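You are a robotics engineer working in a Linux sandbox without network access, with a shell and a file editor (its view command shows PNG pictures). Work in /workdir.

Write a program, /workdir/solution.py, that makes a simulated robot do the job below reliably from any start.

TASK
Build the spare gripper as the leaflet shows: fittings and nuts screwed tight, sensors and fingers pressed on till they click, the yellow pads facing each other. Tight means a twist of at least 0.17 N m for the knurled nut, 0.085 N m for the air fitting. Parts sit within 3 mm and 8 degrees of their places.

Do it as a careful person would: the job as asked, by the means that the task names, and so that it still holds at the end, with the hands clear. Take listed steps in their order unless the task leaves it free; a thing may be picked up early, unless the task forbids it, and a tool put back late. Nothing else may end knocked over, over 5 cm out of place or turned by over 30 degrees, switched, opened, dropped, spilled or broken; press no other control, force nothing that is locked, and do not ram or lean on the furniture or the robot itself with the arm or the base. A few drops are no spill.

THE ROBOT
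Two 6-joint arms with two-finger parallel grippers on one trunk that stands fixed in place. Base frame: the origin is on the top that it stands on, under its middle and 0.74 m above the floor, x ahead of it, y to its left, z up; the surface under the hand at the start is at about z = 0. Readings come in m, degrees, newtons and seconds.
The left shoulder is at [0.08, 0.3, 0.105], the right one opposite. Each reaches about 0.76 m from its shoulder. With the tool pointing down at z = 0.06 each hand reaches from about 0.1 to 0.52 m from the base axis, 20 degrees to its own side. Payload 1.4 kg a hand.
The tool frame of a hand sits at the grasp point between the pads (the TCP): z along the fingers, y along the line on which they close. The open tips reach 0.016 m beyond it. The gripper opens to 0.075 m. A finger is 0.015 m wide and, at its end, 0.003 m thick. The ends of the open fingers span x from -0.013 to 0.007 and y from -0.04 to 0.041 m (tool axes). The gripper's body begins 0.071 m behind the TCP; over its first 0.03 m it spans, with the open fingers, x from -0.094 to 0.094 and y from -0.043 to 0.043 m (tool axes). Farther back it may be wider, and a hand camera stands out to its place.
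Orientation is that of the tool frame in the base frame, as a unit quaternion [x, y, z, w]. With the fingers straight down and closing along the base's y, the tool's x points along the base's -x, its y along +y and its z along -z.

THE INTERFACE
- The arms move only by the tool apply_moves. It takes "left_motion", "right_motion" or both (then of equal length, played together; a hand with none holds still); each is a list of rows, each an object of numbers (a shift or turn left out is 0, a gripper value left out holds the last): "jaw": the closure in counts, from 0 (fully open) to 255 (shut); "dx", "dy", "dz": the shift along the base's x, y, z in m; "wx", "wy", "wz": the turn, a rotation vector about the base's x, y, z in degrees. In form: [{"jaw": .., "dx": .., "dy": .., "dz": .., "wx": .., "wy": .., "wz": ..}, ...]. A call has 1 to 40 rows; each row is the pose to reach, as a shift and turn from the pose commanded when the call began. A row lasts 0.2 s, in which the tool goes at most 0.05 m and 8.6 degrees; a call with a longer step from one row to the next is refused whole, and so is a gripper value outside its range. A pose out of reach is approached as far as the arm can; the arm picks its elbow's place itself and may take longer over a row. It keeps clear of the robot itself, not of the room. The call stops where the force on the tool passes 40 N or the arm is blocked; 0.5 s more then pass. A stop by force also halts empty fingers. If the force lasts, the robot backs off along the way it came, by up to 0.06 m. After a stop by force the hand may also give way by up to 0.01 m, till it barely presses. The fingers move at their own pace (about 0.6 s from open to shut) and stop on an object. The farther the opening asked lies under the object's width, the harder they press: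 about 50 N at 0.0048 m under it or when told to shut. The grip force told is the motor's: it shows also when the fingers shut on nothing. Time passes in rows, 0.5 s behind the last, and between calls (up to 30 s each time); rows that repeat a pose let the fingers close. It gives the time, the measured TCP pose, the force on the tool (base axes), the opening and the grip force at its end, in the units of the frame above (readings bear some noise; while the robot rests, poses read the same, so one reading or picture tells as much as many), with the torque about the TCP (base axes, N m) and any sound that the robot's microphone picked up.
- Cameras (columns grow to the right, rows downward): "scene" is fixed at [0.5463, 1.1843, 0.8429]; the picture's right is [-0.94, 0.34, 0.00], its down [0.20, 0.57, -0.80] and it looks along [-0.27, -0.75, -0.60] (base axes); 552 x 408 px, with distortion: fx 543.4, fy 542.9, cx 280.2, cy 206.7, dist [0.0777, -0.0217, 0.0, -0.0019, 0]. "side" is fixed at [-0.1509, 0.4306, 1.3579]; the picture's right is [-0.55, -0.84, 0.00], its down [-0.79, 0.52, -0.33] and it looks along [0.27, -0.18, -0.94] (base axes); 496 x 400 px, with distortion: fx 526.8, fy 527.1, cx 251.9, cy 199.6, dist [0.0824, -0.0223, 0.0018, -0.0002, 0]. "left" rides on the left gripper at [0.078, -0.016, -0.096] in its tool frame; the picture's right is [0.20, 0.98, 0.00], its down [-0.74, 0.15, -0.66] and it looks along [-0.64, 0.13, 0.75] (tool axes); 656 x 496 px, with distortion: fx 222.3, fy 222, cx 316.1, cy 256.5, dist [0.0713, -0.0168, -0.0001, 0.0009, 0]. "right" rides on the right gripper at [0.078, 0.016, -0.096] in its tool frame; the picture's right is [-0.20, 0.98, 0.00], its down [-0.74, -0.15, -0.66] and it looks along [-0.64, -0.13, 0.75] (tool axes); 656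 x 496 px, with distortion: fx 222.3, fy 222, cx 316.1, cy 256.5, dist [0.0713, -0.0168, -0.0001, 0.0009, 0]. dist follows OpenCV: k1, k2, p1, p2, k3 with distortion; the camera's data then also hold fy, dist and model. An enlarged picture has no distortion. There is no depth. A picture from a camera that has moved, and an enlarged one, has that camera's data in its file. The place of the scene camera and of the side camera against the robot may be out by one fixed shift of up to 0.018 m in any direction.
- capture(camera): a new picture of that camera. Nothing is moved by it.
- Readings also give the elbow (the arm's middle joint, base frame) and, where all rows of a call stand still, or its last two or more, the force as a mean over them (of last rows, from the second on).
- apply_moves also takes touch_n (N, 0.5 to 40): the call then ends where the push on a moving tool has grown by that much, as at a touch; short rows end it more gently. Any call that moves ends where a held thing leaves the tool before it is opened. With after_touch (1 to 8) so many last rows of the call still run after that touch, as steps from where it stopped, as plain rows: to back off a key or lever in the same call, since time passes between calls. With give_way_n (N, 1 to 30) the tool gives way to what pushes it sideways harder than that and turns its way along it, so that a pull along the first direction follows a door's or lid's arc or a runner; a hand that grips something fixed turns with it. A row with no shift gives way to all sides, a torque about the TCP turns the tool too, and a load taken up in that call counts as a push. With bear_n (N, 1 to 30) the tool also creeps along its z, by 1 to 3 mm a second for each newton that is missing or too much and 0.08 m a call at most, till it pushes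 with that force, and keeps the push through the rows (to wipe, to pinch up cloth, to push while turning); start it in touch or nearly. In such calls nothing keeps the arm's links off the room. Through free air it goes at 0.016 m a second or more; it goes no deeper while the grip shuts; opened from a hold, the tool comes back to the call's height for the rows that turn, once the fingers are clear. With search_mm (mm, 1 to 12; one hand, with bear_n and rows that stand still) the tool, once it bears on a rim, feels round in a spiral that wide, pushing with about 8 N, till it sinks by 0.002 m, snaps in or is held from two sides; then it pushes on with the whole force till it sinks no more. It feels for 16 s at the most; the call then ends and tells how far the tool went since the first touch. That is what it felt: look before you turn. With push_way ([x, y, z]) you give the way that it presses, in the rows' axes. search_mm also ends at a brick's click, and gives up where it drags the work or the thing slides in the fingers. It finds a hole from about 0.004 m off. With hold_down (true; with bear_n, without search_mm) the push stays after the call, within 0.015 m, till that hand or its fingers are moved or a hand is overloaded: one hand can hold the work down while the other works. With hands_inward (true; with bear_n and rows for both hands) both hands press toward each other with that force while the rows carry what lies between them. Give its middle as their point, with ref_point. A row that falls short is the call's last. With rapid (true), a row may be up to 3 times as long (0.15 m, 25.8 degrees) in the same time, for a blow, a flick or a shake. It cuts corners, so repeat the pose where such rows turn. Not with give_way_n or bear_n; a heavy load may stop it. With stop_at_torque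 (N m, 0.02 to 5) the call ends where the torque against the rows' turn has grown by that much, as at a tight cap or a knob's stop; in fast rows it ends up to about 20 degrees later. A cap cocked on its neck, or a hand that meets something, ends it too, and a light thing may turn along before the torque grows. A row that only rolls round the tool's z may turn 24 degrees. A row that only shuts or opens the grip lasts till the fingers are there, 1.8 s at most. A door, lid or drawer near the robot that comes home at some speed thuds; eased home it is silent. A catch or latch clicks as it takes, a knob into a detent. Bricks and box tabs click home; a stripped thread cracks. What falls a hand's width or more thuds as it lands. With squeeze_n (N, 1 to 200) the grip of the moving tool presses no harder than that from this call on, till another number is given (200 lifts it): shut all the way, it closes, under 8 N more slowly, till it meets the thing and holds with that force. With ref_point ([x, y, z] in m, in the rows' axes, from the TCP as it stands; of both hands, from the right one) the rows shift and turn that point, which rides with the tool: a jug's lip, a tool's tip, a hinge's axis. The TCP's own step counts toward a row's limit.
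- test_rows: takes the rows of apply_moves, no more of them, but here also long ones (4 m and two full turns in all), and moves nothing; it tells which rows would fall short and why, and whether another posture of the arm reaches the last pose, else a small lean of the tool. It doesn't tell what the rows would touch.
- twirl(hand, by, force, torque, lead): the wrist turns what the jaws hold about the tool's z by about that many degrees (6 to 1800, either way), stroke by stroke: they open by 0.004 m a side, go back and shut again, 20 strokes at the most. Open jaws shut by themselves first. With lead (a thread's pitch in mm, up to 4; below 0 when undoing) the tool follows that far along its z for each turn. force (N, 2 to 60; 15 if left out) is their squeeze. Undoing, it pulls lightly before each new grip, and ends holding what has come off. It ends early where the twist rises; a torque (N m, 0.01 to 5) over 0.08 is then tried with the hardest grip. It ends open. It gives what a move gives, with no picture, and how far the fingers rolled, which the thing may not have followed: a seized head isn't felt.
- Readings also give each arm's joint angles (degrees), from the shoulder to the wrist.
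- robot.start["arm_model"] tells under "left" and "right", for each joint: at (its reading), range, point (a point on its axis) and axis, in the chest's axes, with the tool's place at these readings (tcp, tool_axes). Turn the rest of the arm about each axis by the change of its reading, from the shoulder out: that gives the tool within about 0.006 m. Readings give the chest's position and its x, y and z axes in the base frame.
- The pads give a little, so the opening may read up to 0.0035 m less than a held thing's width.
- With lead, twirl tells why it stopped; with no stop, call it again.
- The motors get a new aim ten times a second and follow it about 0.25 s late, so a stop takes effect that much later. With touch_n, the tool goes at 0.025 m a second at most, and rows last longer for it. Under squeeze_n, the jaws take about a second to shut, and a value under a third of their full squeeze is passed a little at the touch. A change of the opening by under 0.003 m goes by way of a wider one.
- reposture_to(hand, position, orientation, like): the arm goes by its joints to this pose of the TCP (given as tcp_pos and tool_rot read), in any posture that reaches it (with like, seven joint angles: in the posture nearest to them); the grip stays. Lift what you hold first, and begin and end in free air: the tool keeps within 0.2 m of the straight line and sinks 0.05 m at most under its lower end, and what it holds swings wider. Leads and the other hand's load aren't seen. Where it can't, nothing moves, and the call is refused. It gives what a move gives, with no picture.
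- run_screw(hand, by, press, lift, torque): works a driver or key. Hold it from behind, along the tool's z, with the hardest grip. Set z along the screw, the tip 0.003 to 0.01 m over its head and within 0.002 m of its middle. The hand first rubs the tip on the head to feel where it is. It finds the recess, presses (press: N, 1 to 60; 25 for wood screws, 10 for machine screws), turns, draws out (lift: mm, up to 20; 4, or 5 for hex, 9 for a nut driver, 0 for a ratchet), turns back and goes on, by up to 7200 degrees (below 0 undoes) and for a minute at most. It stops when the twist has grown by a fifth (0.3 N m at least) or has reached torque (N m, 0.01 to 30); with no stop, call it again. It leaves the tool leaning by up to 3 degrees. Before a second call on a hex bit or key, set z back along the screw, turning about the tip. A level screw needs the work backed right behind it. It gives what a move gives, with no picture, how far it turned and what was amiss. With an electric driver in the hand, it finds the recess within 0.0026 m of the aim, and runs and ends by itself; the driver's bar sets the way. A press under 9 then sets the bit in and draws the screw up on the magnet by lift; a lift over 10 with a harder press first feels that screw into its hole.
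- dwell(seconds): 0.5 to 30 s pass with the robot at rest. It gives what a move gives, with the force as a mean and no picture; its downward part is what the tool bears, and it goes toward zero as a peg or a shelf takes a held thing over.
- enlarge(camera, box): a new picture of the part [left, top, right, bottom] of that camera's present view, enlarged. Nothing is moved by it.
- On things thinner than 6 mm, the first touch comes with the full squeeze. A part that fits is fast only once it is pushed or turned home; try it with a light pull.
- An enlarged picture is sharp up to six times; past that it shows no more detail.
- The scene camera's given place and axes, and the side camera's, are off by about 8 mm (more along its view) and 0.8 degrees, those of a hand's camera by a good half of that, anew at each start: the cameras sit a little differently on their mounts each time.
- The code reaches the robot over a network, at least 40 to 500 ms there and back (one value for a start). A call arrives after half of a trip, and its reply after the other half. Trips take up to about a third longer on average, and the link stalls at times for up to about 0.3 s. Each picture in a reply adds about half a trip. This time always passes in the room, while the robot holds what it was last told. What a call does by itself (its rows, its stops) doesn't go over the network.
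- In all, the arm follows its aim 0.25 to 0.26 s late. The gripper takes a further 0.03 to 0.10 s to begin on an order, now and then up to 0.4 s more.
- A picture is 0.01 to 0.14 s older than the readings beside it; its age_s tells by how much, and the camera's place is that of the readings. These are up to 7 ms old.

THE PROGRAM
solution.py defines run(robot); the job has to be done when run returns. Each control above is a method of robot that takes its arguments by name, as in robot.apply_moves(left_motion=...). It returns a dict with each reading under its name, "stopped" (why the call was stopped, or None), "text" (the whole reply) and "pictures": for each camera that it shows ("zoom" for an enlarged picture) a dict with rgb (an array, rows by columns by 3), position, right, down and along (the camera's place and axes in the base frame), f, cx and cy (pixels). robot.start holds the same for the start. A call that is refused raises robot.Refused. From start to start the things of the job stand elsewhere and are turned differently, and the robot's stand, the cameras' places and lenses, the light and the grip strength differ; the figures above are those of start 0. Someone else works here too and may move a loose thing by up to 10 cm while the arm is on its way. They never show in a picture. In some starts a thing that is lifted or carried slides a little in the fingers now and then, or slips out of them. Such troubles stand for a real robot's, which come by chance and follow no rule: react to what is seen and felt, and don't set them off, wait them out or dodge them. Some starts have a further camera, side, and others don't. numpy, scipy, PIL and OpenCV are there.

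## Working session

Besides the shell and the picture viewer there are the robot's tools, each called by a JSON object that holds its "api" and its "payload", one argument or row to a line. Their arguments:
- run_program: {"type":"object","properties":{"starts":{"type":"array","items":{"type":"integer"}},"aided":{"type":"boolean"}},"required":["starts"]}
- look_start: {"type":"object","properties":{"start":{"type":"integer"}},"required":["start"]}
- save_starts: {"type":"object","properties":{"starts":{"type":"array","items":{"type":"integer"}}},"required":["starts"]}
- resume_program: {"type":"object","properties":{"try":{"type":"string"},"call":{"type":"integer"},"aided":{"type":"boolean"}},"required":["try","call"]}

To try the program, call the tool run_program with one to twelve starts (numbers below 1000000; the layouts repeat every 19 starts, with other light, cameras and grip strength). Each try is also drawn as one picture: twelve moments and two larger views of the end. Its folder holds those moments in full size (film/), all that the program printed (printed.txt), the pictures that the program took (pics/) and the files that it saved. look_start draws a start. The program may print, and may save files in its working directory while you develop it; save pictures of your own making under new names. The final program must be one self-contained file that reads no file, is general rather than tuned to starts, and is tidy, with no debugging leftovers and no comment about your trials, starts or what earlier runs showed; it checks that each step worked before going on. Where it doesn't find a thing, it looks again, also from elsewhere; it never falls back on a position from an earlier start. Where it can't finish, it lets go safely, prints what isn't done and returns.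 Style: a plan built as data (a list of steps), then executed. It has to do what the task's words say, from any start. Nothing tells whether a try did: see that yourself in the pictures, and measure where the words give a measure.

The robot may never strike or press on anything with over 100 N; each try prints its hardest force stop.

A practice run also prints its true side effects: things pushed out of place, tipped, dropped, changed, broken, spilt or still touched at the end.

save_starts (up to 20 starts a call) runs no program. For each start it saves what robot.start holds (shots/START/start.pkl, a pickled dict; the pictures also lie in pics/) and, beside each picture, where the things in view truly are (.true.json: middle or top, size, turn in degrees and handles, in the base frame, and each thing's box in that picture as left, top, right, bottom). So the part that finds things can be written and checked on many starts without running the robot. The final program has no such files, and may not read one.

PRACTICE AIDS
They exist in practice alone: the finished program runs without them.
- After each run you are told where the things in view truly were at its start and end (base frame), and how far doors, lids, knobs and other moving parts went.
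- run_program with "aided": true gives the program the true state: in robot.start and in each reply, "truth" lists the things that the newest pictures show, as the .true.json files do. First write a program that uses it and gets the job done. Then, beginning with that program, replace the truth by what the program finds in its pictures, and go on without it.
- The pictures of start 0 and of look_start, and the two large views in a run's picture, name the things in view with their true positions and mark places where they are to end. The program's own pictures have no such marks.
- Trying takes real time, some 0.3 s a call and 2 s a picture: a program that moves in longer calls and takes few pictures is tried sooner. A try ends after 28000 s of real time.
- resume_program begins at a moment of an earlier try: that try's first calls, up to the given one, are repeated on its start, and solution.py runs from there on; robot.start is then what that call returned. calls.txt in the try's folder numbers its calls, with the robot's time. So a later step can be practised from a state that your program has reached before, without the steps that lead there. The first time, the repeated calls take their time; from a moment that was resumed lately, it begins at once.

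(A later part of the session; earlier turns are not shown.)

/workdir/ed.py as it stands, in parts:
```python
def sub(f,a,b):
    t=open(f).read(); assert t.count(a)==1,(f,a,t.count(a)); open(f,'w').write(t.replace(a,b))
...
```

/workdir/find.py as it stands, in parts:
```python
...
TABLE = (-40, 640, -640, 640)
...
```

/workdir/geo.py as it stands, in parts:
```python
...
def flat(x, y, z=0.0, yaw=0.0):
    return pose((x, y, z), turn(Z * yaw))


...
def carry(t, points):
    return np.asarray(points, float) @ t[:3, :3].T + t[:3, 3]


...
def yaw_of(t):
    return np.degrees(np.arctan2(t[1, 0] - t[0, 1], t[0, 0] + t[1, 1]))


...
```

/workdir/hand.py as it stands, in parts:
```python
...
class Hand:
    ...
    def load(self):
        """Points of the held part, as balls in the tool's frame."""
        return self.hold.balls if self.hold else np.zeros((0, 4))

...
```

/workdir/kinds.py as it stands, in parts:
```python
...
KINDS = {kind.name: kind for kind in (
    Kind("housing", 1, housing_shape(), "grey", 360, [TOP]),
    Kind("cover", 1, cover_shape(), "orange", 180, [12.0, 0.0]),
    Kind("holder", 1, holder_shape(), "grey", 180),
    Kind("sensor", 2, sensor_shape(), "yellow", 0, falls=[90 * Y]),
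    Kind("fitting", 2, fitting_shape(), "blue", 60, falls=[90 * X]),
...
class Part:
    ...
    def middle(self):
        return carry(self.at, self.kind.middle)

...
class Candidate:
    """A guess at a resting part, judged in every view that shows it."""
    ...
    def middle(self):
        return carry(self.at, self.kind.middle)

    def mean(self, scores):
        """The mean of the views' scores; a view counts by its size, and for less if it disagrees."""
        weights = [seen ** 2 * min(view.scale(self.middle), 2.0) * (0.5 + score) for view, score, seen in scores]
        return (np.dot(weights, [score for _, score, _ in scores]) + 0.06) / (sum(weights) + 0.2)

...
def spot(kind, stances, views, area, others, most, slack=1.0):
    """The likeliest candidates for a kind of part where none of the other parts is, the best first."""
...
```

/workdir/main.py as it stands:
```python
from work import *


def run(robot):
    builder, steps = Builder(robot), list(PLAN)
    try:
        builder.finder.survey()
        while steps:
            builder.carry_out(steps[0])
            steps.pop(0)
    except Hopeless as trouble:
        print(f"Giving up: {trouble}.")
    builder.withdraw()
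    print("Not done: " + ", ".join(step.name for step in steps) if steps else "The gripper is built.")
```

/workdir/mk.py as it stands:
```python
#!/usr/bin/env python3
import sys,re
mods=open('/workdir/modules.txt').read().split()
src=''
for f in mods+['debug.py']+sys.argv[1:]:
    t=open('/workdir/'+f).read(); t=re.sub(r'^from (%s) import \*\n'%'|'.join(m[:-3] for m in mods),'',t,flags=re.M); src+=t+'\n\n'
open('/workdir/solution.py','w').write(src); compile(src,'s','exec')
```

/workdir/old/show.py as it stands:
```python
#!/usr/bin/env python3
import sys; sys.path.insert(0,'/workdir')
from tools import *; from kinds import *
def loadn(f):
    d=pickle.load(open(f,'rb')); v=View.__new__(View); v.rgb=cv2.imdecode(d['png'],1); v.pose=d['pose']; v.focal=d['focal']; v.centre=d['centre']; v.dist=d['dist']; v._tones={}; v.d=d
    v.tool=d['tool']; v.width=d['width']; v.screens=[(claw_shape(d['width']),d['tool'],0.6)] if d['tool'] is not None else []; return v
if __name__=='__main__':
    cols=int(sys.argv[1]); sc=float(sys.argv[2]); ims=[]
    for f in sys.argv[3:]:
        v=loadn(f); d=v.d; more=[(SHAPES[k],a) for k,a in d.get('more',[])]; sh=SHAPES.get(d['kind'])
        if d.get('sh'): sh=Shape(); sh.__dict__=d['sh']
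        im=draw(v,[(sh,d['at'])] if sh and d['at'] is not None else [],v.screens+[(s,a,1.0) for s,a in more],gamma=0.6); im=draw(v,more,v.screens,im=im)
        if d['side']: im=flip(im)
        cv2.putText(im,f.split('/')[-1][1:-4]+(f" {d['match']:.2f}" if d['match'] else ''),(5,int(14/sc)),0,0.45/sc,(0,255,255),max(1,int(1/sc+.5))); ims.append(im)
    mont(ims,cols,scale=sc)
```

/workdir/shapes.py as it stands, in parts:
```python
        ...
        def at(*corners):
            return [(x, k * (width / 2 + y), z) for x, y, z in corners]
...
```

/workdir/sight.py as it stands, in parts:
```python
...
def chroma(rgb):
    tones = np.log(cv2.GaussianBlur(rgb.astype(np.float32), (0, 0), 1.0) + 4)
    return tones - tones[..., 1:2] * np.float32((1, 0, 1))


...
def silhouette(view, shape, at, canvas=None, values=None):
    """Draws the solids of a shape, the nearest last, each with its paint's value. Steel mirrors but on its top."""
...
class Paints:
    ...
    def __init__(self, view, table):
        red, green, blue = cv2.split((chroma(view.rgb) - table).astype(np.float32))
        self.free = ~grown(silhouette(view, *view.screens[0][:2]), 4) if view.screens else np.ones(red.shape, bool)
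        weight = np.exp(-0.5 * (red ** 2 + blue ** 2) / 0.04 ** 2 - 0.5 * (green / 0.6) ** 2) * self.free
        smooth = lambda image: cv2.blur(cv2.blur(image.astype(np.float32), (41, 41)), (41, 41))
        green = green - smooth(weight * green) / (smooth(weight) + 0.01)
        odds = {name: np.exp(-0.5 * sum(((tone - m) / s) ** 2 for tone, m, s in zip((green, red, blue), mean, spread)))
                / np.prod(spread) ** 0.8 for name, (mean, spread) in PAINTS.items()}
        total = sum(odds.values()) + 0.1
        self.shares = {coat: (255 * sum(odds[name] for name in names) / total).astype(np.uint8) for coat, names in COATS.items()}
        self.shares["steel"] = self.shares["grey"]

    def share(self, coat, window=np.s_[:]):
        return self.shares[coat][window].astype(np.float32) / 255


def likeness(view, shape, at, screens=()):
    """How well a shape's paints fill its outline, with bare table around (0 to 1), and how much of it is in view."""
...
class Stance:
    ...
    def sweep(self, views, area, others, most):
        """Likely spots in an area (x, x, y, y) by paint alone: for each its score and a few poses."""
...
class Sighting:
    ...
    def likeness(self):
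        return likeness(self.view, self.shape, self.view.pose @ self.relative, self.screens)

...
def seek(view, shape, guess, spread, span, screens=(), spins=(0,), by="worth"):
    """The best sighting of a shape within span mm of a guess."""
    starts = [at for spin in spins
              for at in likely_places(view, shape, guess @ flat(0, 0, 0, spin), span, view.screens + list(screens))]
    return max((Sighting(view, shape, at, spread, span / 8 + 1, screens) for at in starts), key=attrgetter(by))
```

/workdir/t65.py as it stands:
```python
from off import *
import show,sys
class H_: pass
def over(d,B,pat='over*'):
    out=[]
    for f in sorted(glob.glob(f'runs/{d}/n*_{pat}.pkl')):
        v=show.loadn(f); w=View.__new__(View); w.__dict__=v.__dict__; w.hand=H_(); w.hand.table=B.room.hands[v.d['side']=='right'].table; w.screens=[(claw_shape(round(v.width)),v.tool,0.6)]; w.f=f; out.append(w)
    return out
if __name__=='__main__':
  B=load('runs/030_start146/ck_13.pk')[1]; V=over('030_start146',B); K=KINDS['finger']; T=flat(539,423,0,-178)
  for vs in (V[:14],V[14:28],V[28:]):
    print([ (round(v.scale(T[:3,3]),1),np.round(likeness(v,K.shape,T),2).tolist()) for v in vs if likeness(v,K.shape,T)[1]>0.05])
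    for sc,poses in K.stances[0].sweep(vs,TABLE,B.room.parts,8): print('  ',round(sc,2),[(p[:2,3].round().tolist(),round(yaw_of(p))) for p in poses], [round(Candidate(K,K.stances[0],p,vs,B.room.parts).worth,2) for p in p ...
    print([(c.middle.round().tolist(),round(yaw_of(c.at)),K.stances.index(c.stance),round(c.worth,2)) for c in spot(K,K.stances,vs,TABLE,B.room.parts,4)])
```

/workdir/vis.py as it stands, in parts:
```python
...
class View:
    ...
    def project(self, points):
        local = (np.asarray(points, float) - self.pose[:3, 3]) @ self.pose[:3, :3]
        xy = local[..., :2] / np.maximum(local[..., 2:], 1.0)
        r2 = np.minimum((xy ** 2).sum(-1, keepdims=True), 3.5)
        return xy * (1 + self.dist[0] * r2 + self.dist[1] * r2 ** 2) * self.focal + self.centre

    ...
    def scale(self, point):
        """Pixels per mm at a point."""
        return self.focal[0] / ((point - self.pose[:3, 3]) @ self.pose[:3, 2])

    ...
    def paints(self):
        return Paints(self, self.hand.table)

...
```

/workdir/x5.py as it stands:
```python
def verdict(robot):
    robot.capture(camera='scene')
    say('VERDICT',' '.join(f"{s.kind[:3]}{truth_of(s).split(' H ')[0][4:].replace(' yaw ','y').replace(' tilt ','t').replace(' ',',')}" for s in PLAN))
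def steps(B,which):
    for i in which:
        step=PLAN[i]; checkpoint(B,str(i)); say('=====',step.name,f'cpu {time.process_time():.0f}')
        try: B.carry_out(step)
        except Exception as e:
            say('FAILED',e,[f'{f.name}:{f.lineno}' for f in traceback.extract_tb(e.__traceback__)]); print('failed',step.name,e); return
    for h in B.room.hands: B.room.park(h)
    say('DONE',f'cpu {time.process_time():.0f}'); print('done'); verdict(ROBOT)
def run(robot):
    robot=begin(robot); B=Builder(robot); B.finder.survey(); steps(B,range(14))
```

```bash
cd /workdir && cat kinds.py; cat > t73.py <<'E'
from t65 import *
d='031_start159'
B=load(f'runs/{d}/ck_4.pk')[1]; V=over(d,B); K=KINDS['rack']; T=flat(25,444,0,54)@K.stances[0].rest
print(len(V))
for vs in (V[:14],V[14:28],V[28:]):
    print([ (v.f[-16:],round(v.scale(T[:3,3]),1),np.round(likeness(v,K.shape,T),2).tolist()) for v in vs if likeness(v,K.shape,T)[1]>0.05])
    for sc,poses in K.stances[0].sweep(vs,TABLE,B.room.parts,8): print('  ',round(sc,2),[(p[:2,3].round().tolist(),round(yaw_of(p))) for p in poses], [round(Candidate(K,K.stances[0],p,vs,B.room.parts).worth,2) for p in poses])
    print([(c.middle.round().tolist(),round(yaw_of(c.at)),K.stances.index(c.stance),round(c.worth,2)) for c in spot(K,K.stances,vs,TABLE,B.room.parts,4)])
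E
OMP_NUM_THREADS=1 python3 t73.py
```

```text
from sight import *


class Kind:
    """A kind of part: its looks, how many there are and how it may rest.

    period is the turn after which it looks the same (0: round); bases are the heights of its frame when upright;
    falls are the turns by which it can tip over.
    """

    def __init__(self, name, count, shape, coats, period, bases=(0.0,), falls=()):
        self.name, self.count, self.shape, self.period = name, count, shape, period
        self.middle = (shape.corners().min(0) + shape.corners().max(0)) / 2
        self.reach = np.linalg.norm(shape.corners() - self.middle, axis=1).max()
        self.stances = [Stance(shape, coats.split(), pose(Z * base), period if period > 60 else 0) for base in bases]
        for fall in falls:
            tipped = pose(rot=turn(fall)) @ pose(-self.middle)
            rest = pose(-Z * carry(tipped, shape.corners())[:, 2].min()) @ tipped
            self.stances.append(Stance(shape, coats.split(), rest, 0 if rest[2, 2] < -0.9 else 360))

    def spins(self, stance):
        """The turns about its own axis by which a part may have been mistaken from afar."""
        return {60: (0, -20, 20), 360: (0, -25, 25, 180)}.get(self.period, (0,)) if stance.upright else (0,)

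    def spin(self, at, like):
        """The turn about the part's own axis that changes nothing of its looks and brings a pose nearest to another."""
        angle = yaw_of(inv(at) @ like)
        return flat(0, 0, 0, angle - (wrap(angle, self.period) if self.period else 0))


KINDS = {kind.name: kind for kind in (
    Kind("housing", 1, housing_shape(), "grey", 360, [TOP]),
    Kind("cover", 1, cover_shape(), "orange", 180, [12.0, 0.0]),
    Kind("holder", 1, holder_shape(), "grey", 180),
    Kind("sensor", 2, sensor_shape(), "yellow", 0, falls=[90 * Y]),
    Kind("fitting", 2, fitting_shape(), "blue", 60, falls=[90 * X]),
    Kind("nut", 2, nut_shape(), "brass", 0, falls=[90 * Y, 180 * Y]),
    Kind("pinion", 1, pinion_shape(), "brass", 0, falls=[90 * Y]),
    Kind("finger", 2, finger_shape(), "black yellow", 360, falls=[90 * Y, -90 * Y, 90 * X, -90 * X]),
    Kind("rack", 2, rack_shape(), "steel", 360, falls=[90 * X, -90 * X]),
    Kind("dowel", 2, dowel_shape(), "steel", 0, falls=[90 * Y]))}
REST = Kind("cover rest", 1, rest_shape(), "grey", 180)


class Calibration:
    """Kalman filter over both arms' errors and the places of the parts.

    For each arm: joint offsets (6), the stand's shift and lean (6), the camera's seat (6) and the tool's length.
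    """
    ARM = 19

    def __init__(self):
        self.state = np.tile(np.r_[0, 0.75, 0.1, 0, 0, 0, 2, 0, -4, 0, -0.9, 0, np.zeros(6), -2.5], 2)
        arm = np.r_[0.3, 0.35, 0.25, 2.3, 1.1, 2.5, 1.2, 2, 1.3, 0.2, 0.4, 0.2, 6, 6, 6, 0.5, 0.5, 0.5, 1.3]
        self.spread = np.diag(np.tile(arm, 2) ** 2)

    def add(self, count):
        """Room for so many more numbers; gives their indices."""
        self.state, self.spread = np.pad(self.state, (0, count)), np.pad(self.spread, (0, count))
        return np.arange(len(self.state) - count, len(self.state))

    def reset(self, indices, values, spread):
        self.state[indices] = values
        self.spread[indices, :] = self.spread[:, indices] = 0
        self.loosen(indices, spread)

    def loosen(self, indices, spread):
        self.spread[indices, indices] += np.asarray(spread, float) ** 2

    def update(self, misfit, noise, indices, gate=np.inf):
        """Takes in a measurement unless it is too surprising; misfit(state) is how far a state is from explaining it."""
        state, nudges = self.state, 0.01 * np.eye(len(self.state))[indices]
        slopes = np.zeros((len(noise), len(state)))
        for _ in range(2):
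            base = misfit(state)
            slopes[:, indices] = np.array([misfit(state + step) - base for step in nudges]).T / 0.01
            news = base + slopes @ (self.state - state)
            total = slopes @ self.spread @ slopes.T + noise
            gain = self.spread @ slopes.T @ np.linalg.inv(total)
            state = self.state - gain @ news
        if news @ np.linalg.solve(total, news) > gate:
            return False
        self.state, self.spread = state, self.spread - gain @ total @ gain.T
        return True


class Part:
    """One part. While it rests on the table, its place and turn are in the calibration."""

    def __init__(self, kind, calibration, worth=1.0):
        self.kind, self.calibration, self.worth = kind, calibration, worth
        self.slot, self.stance = calibration.add(3), None

    @property
    def shape(self):
        return self.kind.shape

    def put(self, at, stance, spread=(40, 40, 20)):
        place = at @ inv(stance.rest)
        self.stance = stance
        self.calibration.reset(self.slot, (place[0, 3], place[1, 3], yaw_of(place)), spread)

    def pose(self, state):
        x, y, yaw = state[self.slot]
        return flat(x, y, 0, yaw) @ self.stance.rest

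    @property
    def at(self):
        return self.pose(self.calibration.state)

    @property
    def middle(self):
        return carry(self.at, self.kind.middle)

    def learn(self, sighting, gate=30):
        """Takes a sighting of this part into the calibration; tells whether it fitted in."""
        view = sighting.view.hand.place(sighting.view)
        seen = view.pose @ sighting.relative
        relative = sighting.relative @ self.kind.spin(seen, self.at)
        ray, large = seen[:3, 3] - view.pose[:3, 3], self.stance.size > 100
        noise = 9 * sighting.noise + np.diag([0.6, 0.6, 0.45] + ([0.25, 0.25, 0.2] if large else [9, 9, 1])) ** 2
        noise[:3, :3] += np.outer(ray, ray) * (0.002 if large else 0.025) ** 2
        fitted = self.calibration.update(
            lambda state: gap(view.corrector(state) @ view.hand.mount(state) @ relative, self.pose(state)),
            noise, np.r_[view.hand.share, self.slot], gate)
        view.hand.place(view)
        return fitted


def neighbours(kind, at, parts):
    """The other parts near a part at a pose, as screens that may hide something of it."""
    return [(part.shape, part.at, 0.5) for part in parts
            if 0 < np.linalg.norm(part.middle - carry(at, kind.middle)) < part.kind.reach + kind.reach + 30]


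class Candidate:
    """A guess at a resting part, judged in every view that shows it."""

    def __init__(self, kind, stance, at, views, others):
        self.kind, self.stance, self.at, self.screens = kind, stance, at, neighbours(kind, at, others)
        shown = [(view, *likeness(view, kind.shape, at, self.screens)) for view in views
                 if view.inside(view.project(self.middle), -40) and 0 < view.scale(self.middle) / view.focal[0] * 520 > 1]
        self.views = [view for view, _, seen in shown if seen > 0.3]
        self.worth = self.mean([(view, like, seen) for view, like, seen in shown if seen > 0.3])

    @property
    def middle(self):
        return carry(self.at, self.kind.middle)

    def mean(self, scores):
        """The mean of the views' scores; a view counts by its size, and for less if it disagrees."""
        weights = [seen ** 2 * min(view.scale(self.middle), 2.0) * (0.5 + score) for view, score, seen in scores]
        return (np.dot(weights, [score for _, score, _ in scores]) + 0.06) / (sum(weights) + 0.2)

    def judge(self, slack=1.0):
        """Fits the edges in each view; slack widens the play that the cameras' poses are given."""
        tilt = slack * 0.5 if self.stance.upright else 4.0
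        spread, self.sightings = (4 * slack, 4 * slack, 1.5 * slack, tilt, tilt, 10), []
        merit, step = lambda sighting: sighting.worth * sighting.seen, self.stance.step
        first = [seek(view, self.kind.shape, self.at, spread, 2 * step + 4, self.screens) for view in self.views]
        self.at = max(first, key=merit).at
        for own in first:
            shared = Sighting(own.view, self.kind.shape, self.at, spread, step, self.screens)
            near = np.abs(gap(own.at @ self.kind.spin(own.at, self.at), self.at)).max() < 7
            self.sightings.append(max(own, shared, key=merit) if near else shared)
        self.sightings.sort(key=merit, reverse=True)
        self.worth = self.mean([(s.view, s.worth, s.seen) for s in self.sightings])
        return self

    def prove(self, view):
        """Judges the guess anew in one close view, more strictly if the part is to be lying."""
        sighting = seek(view, self.kind.shape, self.at, (4, 4, 2, 1, 1, 10), 12, self.screens, self.kind.spins(self.stance))
        self.at, self.sightings, self.worth = sighting.at, [sighting], sighting.proof + (0.15 if self.stance.upright else 0.07)
        return self

    def clashes(self, part):
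        return part.kind is not REST and min(part.shape.distance(carry(inv(part.at), self.middle[None]))[0],
                                             self.kind.shape.distance(carry(inv(self.at), part.middle[None]))[0]) < 3


def spot(kind, stances, views, area, others, most, slack=1.0):
    """The likeliest candidates for a kind of part where none of the other parts is, the best first."""
    spots = []
    for stance in stances:
        for score, poses in stance.sweep(views, area, others, 4 * kind.count + 12 * (stance.size < 15 or stance.upright and stance.size < 100)):
            guesses = sorted((Candidate(kind, stance, at, views, others) for at in poses), key=lambda c: -c.worth)
            if guesses[0].worth > 0.2 and not any(map(guesses[0].clashes, others)):
                spots.append((score + guesses[0].worth, [c for c in guesses[:2] if c.views and c.worth > 0.8 * guesses[0].worth]))
    spots.sort(key=lambda pair: -pair[0])
    return sorted((c.judge(slack) for _, guesses in spots[:most] for c in guesses), key=lambda c: -c.worth)
39
[('0322_over100.pkl', np.float64(1.5), [0.32, 1.0]), ('n0322_over92.pkl', np.float64(0.8), [0.15, 1.0])]
   0.58 [([481.0, -18.0], 50), ([487.0, -16.0], 20), ([492.0, 6.0], -130), ([497.0, 20.0], 140), ([478.0, 3.0], -100), ([484.0, 1.0], 80)] [np.float64(0.36), np.float64(0.36), np.float64(0.28), np.float64(0.28), np.float64(0.4), np.float64(0.38)]
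   0.56 [([77.0, 383.0], -170), ([55.0, 362.0], 10), ([77.0, 348.0], 70), ([58.0, 386.0], -130), ([44.0, 383.0], -100), ([88.0, 345.0], 100)] [np.float64(0.35), np.float64(0.34), np.float64(0.29), np.float64(0.32), np.float64(0.28), np.float64(0.42)]
   0.55 [([77.0, 212.0], 90), ([36.0, 250.0], -110), ([79.0, 218.0], 120), ([44.0, 234.0], -80), ([71.0, 248.0], 180), ([63.0, 210.0], 50)] [np.float64(0.41), np.float64(0.3), np.float64(0.38), np.float64(0.36), np.float64(0.32), np.float64(0.41)]
   0.53 [([-40.0, 9.0], 50), ([-32.0, 30.0], -130), ([-40.0, 9.0], 20), ([-18.0, -32.0], 160), ([-40.0, 22.0], -100)] [np.float64(0.37), np.float64(0.47), np.float64(0.35), np.float64(0.17), np.float64(0.38)]
   0.49 [([478.0, 58.0], 40), ([497.0, 30.0], 150), ([492.0, 36.0], -130), ([481.0, 60.0], 10), ([489.0, 96.0], 120), ([473.0, 96.0], -30)] [np.float64(0.36), np.float64(0.25), np.float64(0.23), np.float64(0.31), np.float64(0.26), np.float64(0.34)]
   0.48 [([9.0, -35.0], 180), ([-21.0, -37.0], 150), ([6.0, -35.0], 10)] [np.float64(0.25), np.float64(0.2), np.float64(0.26)]
   0.48 [([489.0, 131.0], -130), ([497.0, 136.0], 150), ([481.0, 169.0], 30), ([470.0, 104.0], -30), ([489.0, 104.0], 120), ([481.0, 153.0], 60)] [np.float64(0.3), np.float64(0.3), np.float64(0.33), np.float64(0.33), np.float64(0.27), np.float64(0.36)]
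   0.47 [([88.0, 340.0], 90), ([60.0, 340.0], -20), ([60.0, 340.0], 20), ([79.0, 340.0], 60), ([77.0, 337.0], 140)] [np.float64(0.38), np.float64(0.27), np.float64(0.25), np.float64(0.29), np.float64(0.34)]
[([467.0, 1.0, 18.0], -98, 0, np.float64(0.33)), ([466.0, 3.0, 18.0], 72, 0, np.float64(0.29)), ([87.0, 340.0, 18.0], 101, 0, np.float64(0.28)), ([-38.0, 23.0, 19.0], -131, 0, np.float64(0.26)), ([71.0, 385.0, 17.0], -176, 0, np.float64(0.21)), ([444.0, 24.0, 8.0], 108, 2, np.float64(0.15)), ([437.0, 17.0, 6.0], 80, 2, np.float64(0.13))]
[('0352_over105.pkl', np.float64(0.6), [0.01, 0.34]), ('0352_over110.pkl', np.float64(1.1), [0.61, 0.33]), ('0352_over114.pkl', np.float64(1.4), [0.26, 1.0])]
   0.6 [([-21.0, 1.0], 140), ([-29.0, -8.0], 110), ([-40.0, -24.0], 40), ([6.0, 25.0], -120), ([-37.0, -5.0], 0)] [np.float64(0.24), np.float64(0.23), np.float64(0.29), np.float64(0.27), np.float64(0.33)]
   0.59 [([39.0, 389.0], -100), ([39.0, 372.0], 60), ([44.0, 372.0], 30), ([66.0, 389.0], -160), ([39.0, 381.0], -50), ([60.0, 389.0], -20)] [np.float64(0.4), np.float64(0.44), np.float64(0.34), np.float64(0.38), np.float64(0.36), np.float64(0.44)]
   0.57 [([484.0, 106.0], 60), ([481.0, 87.0], 30), ([489.0, 128.0], -130), ([487.0, 68.0], 120), ([470.0, 101.0], -40), ([470.0, 131.0], 0)] [np.float64(0.36), np.float64(0.32), np.float64(0.34), np.float64(0.23), np.float64(0.36), np.float64(0.37)]
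   0.54 [([473.0, 375.0], -90), ([497.0, 359.0], 90), ([476.0, 375.0], -40), ([506.0, 367.0], 60), ([489.0, 391.0], -130), ([481.0, 343.0], 30)] [np.float64(0.48), np.float64(0.25), np.float64(0.39), np.float64(0.23), np.float64(0.41), np.float64(0.29)]
   0.54 [([484.0, -21.0], 40), ([484.0, 6.0], -110), ([473.0, -10.0], -40), ([487.0, -21.0], 10), ([500.0, 17.0], 140), ([487.0, -18.0], 70)] [np.float64(0.37), np.float64(0.31), np.float64(0.38), np.float64(0.39), np.float64(0.24), np.float64(0.29)]
   0.53 [([77.0, 218.0], 120), ([47.0, 212.0], 0), ([58.0, 210.0], 160), ([66.0, 239.0], -100), ([74.0, 220.0], -170), ([71.0, 229.0], -130)] [np.float64(0.37), np.float64(0.34), np.float64(0.44), np.float64(0.17), np.float64(0.37), np.float64(0.33)]
   0.49 [([470.0, 220.0], -30), ([489.0, 180.0], 130), ([484.0, 196.0], 30), ([489.0, 193.0], -130), ([489.0, 204.0], -160), ([468.0, 215.0], 0)] [np.float64(0.32), np.float64(0.28), np.float64(0.33), np.float64(0.31), np.float64(0.29), np.float64(0.32)]
   0.47 [([481.0, 172.0], 50), ([489.0, 177.0], 130), ([470.0, 153.0], -40), ([492.0, 147.0], -130), ([500.0, 172.0], 160), ([484.0, 166.0], 20)] [np.float64(0.36), np.float64(0.29), np.float64(0.38), np.float64(0.29), np.float64(0.25), np.float64(0.33)]
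[([488.0, 316.0, 6.0], -88, 2, np.float64(0.35)), ([474.0, 361.0, 18.0], -88, 0, np.float64(0.35)), ([474.0, -3.0, 7.0], 109, 2, np.float64(0.3)), ([453.0, 336.0, 8.0], 91, 2, np.float64(0.28)), ([42.0, 367.0, 18.0], 68, 0, np.float64(0.26)), ([492.0, 383.0, 18.0], -131, 0, np.float64(0.24)), ([58.0, 397.0, 18.0], -22, 0, np.float64(0.22)), ([461.0, 8.0, 8.0], 49, 2, np.float64(0.17))]
[('0380_over119.pkl', np.float64(0.8), [0.02, 1.0]), ('0380_over127.pkl', np.float64(1.3), [0.26, 0.94])]
   0.56 [([79.0, 212.0], 100), ([66.0, 229.0], -130), ([47.0, 204.0], 10), ([69.0, 229.0], -160), ([74.0, 218.0], 130), ([69.0, 201.0], 70)] [np.float64(0.33), np.float64(0.34), np.float64(0.48), np.float64(0.35), np.float64(0.38), np.float64(0.39)]
   0.54 [([484.0, -16.0], 70), ([489.0, -16.0], 40), ([484.0, 9.0], -110), ([489.0, -5.0], 120), ([503.0, 9.0], 160), ([478.0, 9.0], -70)] [np.float64(0.35), np.float64(0.33), np.float64(0.3), np.float64(0.33), np.float64(0.25), np.float64(0.42)]
   0.53 [([88.0, 362.0], 90), ([82.0, 389.0], -80), ([88.0, 364.0], 120), ([58.0, 389.0], -30), ([79.0, 381.0], -130), ([74.0, 367.0], 60)] [np.float64(0.34), np.float64(0.39), np.float64(0.29), np.float64(0.32), np.float64(0.34), np.float64(0.23)]
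   0.53 [([595.0, -127.0], -20), ([614.0, -130.0], 110), ([595.0, -138.0], 10), ([603.0, -100.0], -120), ([584.0, -116.0], -50), ([611.0, -111.0], -160)] [np.float64(0.35), np.float64(0.34), np.float64(0.35), np.float64(0.21), np.float64(0.3), np.float64(0.21)]
   0.49 [([487.0, 52.0], 120), ([476.0, 71.0], 40), ([497.0, 30.0], 150), ([489.0, 41.0], -130), ([470.0, 77.0], -30), ([473.0, 90.0], 0)] [np.float64(0.28), np.float64(0.35), np.float64(0.22), np.float64(0.27), np.float64(0.3), np.float64(0.34)]
   0.47 [([500.0, 302.0], 180), ([481.0, 283.0], 30), ([497.0, 305.0], -150), ([481.0, 313.0], -120), ([495.0, 337.0], 140), ([487.0, 299.0], 0)] [np.float64(0.29), np.float64(0.37), np.float64(0.28), np.float64(0.34), np.float64(0.28), np.float64(0.33)]
   0.47 [([500.0, 372.0], 150), ([484.0, 381.0], 10), ([495.0, 383.0], -160), ([535.0, 389.0], -60), ([484.0, 389.0], -130), ([538.0, 356.0], 90)] [np.float64(0.36), np.float64(0.47), np.float64(0.45), np.float64(0.33), np.float64(0.43), np.float64(0.24)]
   0.45 [([473.0, 106.0], -30), ([487.0, 98.0], 120), ([476.0, 93.0], 0), ([508.0, 101.0], 180), ([476.0, 93.0], 50), ([506.0, 98.0], 150)] [np.float64(0.34), np.float64(0.31), np.float64(0.34), np.float64(0.3), np.float64(0.4), np.float64(0.3)]
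[([507.0, 390.0, 7.0], 6, 2, np.float64(0.31)), ([46.0, 202.0, 17.0], 5, 0, np.float64(0.31)), ([462.0, 19.0, 6.0], 102, 2, np.float64(0.29)), ([475.0, 0.0, 8.0], 125, 2, np.float64(0.27)), ([49.0, 220.0, 7.0], 159, 2, np.float64(0.26)), ([76.0, 215.0, 17.0], 71, 0, np.float64(0.23)), ([499.0, 418.0, 4.0], 39, 2, np.float64(0.22)), ([58.0, 211.0, 5.0], -164, 2, np.float64(0.21))]
```

```bash
cd /workdir && cat show.py; ./show.py 2 0.8 runs/031_start159/n0322_over100.pkl runs/031_start159/n0352_over110.pkl runs/031_start159/n0352_over114.pkl runs/031_start159/n0380_over127.pkl
```

```text
#!/usr/bin/env python3
import sys; sys.path.insert(0,'/workdir')
from tools import *; from kinds import *
SHAPES={k:v.shape for k,v in KINDS.items()}
def loadn(f):
    d=pickle.load(open(f,'rb')); v=View.__new__(View); v.rgb=cv2.imdecode(d['png'],1); v.pose=d['pose']; v.focal=d['focal']; v.centre=d['centre']; v.dist=d['dist']; v._tones={}; v.d=d
    v.tool=d['tool']; v.width=d['width']; v.screens=[(claw_shape(d['width']),d['tool'],0.6)] if d['tool'] is not None else []; return v
if __name__=='__main__':
    cols=int(sys.argv[1]); sc=float(sys.argv[2]); ims=[]
    for f in sys.argv[3:]:
        v=loadn(f); d=v.d; more=[(SHAPES[k],a) for k,a in d.get('more',[])]; sh=SHAPES.get(d['kind'])
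        if d.get('sh'): sh=Shape(); sh.__dict__=d['sh']
        im=draw(v,[(sh,d['at'])] if sh and d['at'] is not None else [],v.screens+[(s,a,1.0) for s,a in more],gamma=0.6); im=draw(v,more,v.screens,im=im)
        if d['side']: im=flip(im)
        cv2.putText(im,f.split('/')[-1][1:-4]+(f" {d['match']:.2f}" if d['match'] else ''),(5,int(14/sc)),0,0.45/sc,(0,255,255),max(1,int(1/sc+.5))); ims.append(im)
    mont(ims,cols,scale=sc)
```

View /workdir/v/a.png

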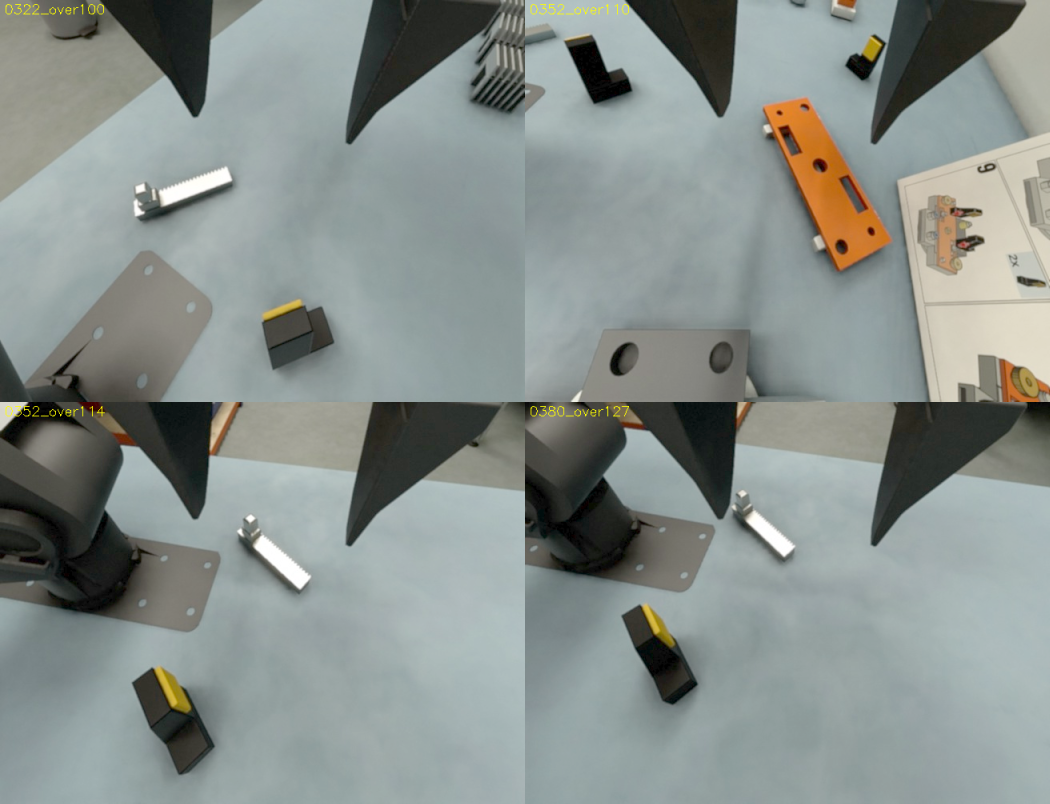

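```bash
cd /workdir && cat > t74.py <<'E'
from t65 import *
d='031_start159'
B=load(f'runs/{d}/ck_4.pk')[1]; V=over(d,B); K=KINDS['rack']; T=flat(25,444,0,54)@K.stances[0].rest
for v in V:
    if v.f[-11:-4] in ('over100','over114','over127','over110'):
        s=seek(v,K.shape,T,(4,4,2,1,1,10),14,[],(0,180))
        m=silhouette(v,K.shape,s.at)>0
        c=chroma(v.rgb)-v.hand.table
        top=carry(s.at,np.array([[x,0,8.] for x in np.linspace(-25,25,8)]))
        px=v.project(top).round().astype(int)
        print(v.f,v.hand.table,round(s.match,2),np.round(s.likeness,2),round(s.proof,2),yaw_of(s.at),s.at[:3,3])
        print('  ',np.percentile(c[m],[10,50,75,90],axis=0).round(2).tolist(),np.percentile(v.rgb[m],[10,50,75,90],axis=0).tolist(), v.paints.share('steel')[m].mean(), v.paints.share('bare')[m].mean())
E
OMP_NUM_THREADS=1 python3 t74.py; sed -n '/def rack_shape/,/^def dowel/p' shapes.py
```

```text
runs/031_start159/n0322_over100.pkl [-0.14  4.69  0.01] 0.66 [0.4 1. ] 0.64 55.22759431454674 [ 24.98 445.12   1.84]
   [[-0.06, -1.3, -0.11], [0.13, 0.34, -0.04], [0.14, 0.85, -0.03], [0.14, 0.86, -0.02]] [[19.0, 25.0, 22.0], [150.0, 150.0, 144.0], [255.0, 253.0, 247.0], [255.0, 255.0, 251.0]] 0.36025202 0.050316203
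runs/031_start159/n0352_over110.pkl [-0.14  4.69  0.01] 0.85 [0.69 0.33] 0.77 54.85409870875976 [ 25.54 442.14  -0.65]
   [[-0.12, -0.69, -0.13], [-0.02, -0.28, -0.05], [0.11, 0.09, -0.02], [0.14, 0.13, -0.01]] [[35.0, 47.0, 46.0], [65.0, 76.0, 73.0], [116.0, 116.0, 102.0], [120.0, 119.0, 108.20000000000005]] 0.3296179 0.18523155
runs/031_start159/n0352_over114.pkl [-0.14  4.69  0.01] 0.59 [0.27 1.  ] 0.54 55.32568277351585 [ 23.4  448.86   0.92]
   [[0.03, -0.87, -0.14], [0.13, 0.64, -0.02], [0.14, 0.86, -0.01], [0.14, 0.86, -0.01]] [[37.0, 40.0, 34.0], [216.0, 217.0, 211.0], [255.0, 255.0, 254.0], [255.0, 255.0, 255.0]] 0.3549844 0.04664294
runs/031_start159/n0380_over127.pkl [-0.14  4.69  0.01] 0.61 [0.36 0.99] 0.6 54.222375944559 [ 24.42 448.46   1.04]
   [[0.01, -0.89, -0.13], [0.13, 0.34, -0.04], [0.14, 0.86, -0.01], [0.14, 0.86, -0.01]] [[33.0, 38.0, 33.0], [153.0, 153.0, 145.0], [254.0, 254.0, 253.0], [255.0, 255.0, 255.0]] 0.37480387 0.07435939
def rack_shape():
    s = Shape(1.0).paint("steel").block(-38, 38, -7.2, 7.2, 0, 11.5, "tsb").block(-32.8, -19.2, -5.3, 5.3, 11.5, 21.5, "st")
    return s.block(-30.5, -21.5, -4.5, 4.5, 21.5, 35, "st").block(-29, -23, -3, 3, 35, 36, "t")


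def dowel_shape():
```

```bash
cd /workdir && mkdir -p old/ctx12 && cp $(cat modules.txt) main.py debug.py x5.py solution.py old/ctx12/ && cat ed.py && python3 - <<'E'
from ed import *
sub('sight.py','''        self.shares["steel"] = self.shares["grey"]
''','''        glare = np.clip((view.rgb.min(2) - 205.0) * 8, 0, 255).astype(np.uint8)
        self.shares["steel"] = np.maximum(self.shares["grey"], glare)
''')
E
./mk.py x5.py && OMP_NUM_THREADS=1 python3 t74.py | grep over; OMP_NUM_THREADS=1 python3 t73.py | cut -c1-260 | grep -v '^   0.[45]'; ls runs/*/survey.pkl | wc -l; ls runs/*/survey.pkl | tr '\n' ' '
```

```text
def sub(f,a,b):
    t=open(f).read(); assert t.count(a)==1,(f,a,t.count(a)); open(f,'w').write(t.replace(a,b))
def cut(f,a,b,new):
    t=open(f).read(); i=t.index(a); j=t.index(b,i+1) if b else len(t); open(f,'w').write(t[:i]+new+t[j:])
runs/031_start159/n0322_over100.pkl [-0.14  4.69  0.01] 0.66 [0.71 1.  ] 0.7 55.22759431454674 [ 24.98 445.12   1.84]
runs/031_start159/n0352_over110.pkl [-0.14  4.69  0.01] 0.85 [0.69 0.33] 0.77 54.85409870875976 [ 25.54 442.14  -0.65]
runs/031_start159/n0352_over114.pkl [-0.14  4.69  0.01] 0.59 [0.68 1.  ] 0.62 55.32568277351585 [ 23.4  448.86   0.92]
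runs/031_start159/n0380_over127.pkl [-0.14  4.69  0.01] 0.6 [0.72 0.99] 0.68 54.7632488730064 [ 25.02 448.39   1.25]
39
[('0322_over100.pkl', np.float64(1.5), [0.56, 1.0]), ('n0322_over92.pkl', np.float64(0.8), [0.15, 1.0])]
[([24.0, 446.0, 20.0], 55, 0, np.float64(0.55)), ([35.0, 460.0, 20.0], -125, 0, np.float64(0.4)), ([467.0, 1.0, 18.0], -98, 0, np.float64(0.33)), ([466.0, 3.0, 18.0], 72, 0, np.float64(0.29)), ([-38.0, 23.0, 19.0], -131, 0, np.float64(0.26)), ([444.0, 24.0, 8.
[('0352_over105.pkl', np.float64(0.6), [0.01, 0.34]), ('0352_over110.pkl', np.float64(1.1), [0.61, 0.33]), ('0352_over114.pkl', np.float64(1.4), [0.49, 1.0])]
   0.66 [([17.0, 443.0], 50), ([25.0, 454.0], -130)] [np.float64(0.49), np.float64(0.46)]
   0.6 [([-21.0, 1.0], 140), ([-29.0, -8.0], 110), ([-40.0, -24.0], 40), ([6.0, 25.0], -120), ([-37.0, -5.0], 0)] [np.float64(0.24), np.float64(0.23), np.float64(0.29), np.float64(0.27), np.float64(0.33)]
[([23.0, 449.0, 19.0], 55, 0, np.float64(0.6)), ([14.0, 455.0, 12.0], 59, 2, np.float64(0.39)), ([34.0, 443.0, 8.0], 46, 1, np.float64(0.38)), ([30.0, 456.0, 19.0], -129, 0, np.float64(0.36)), ([33.0, 444.0, 5.0], -128, 2, np.float64(0.32)), ([24.0, 452.0, 6.0
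[('0380_over119.pkl', np.float64(0.8), [0.02, 1.0]), ('0380_over127.pkl', np.float64(1.3), [0.48, 0.94])]
[([507.0, 390.0, 7.0], 6, 2, np.float64(0.31)), ([46.0, 202.0, 17.0], 5, 0, np.float64(0.31)), ([462.0, 19.0, 6.0], 102, 2, np.float64(0.29)), ([475.0, 0.0, 8.0], 125, 2, np.float64(0.27)), ([49.0, 220.0, 7.0], 159, 2, np.float64(0.26)), ([76.0, 215.0, 17.0], 
22
runs/018_start0/survey.pkl runs/018_start1/survey.pkl runs/018_start6/survey.pkl runs/019_start0/survey.pkl runs/019_start1/survey.pkl runs/019_start2/survey.pkl runs/019_start3/survey.pkl runs/019_start4/survey.pkl runs/019_start5/survey.pkl runs/019_start6/survey.pkl runs/019_start7/survey.pkl runs/019_start8/survey.pkl runs/019_start9/survey.pkl runs/020_start10/survey.pkl runs/020_start11/survey.pkl runs/020_start12/survey.pkl runs/020_start13/survey.pkl runs/020_start14/survey.pkl runs/020_start15/survey.pkl runs/020_start16/survey.pkl runs/020_start17/survey.pkl runs/020_start18/survey.pkl 
```

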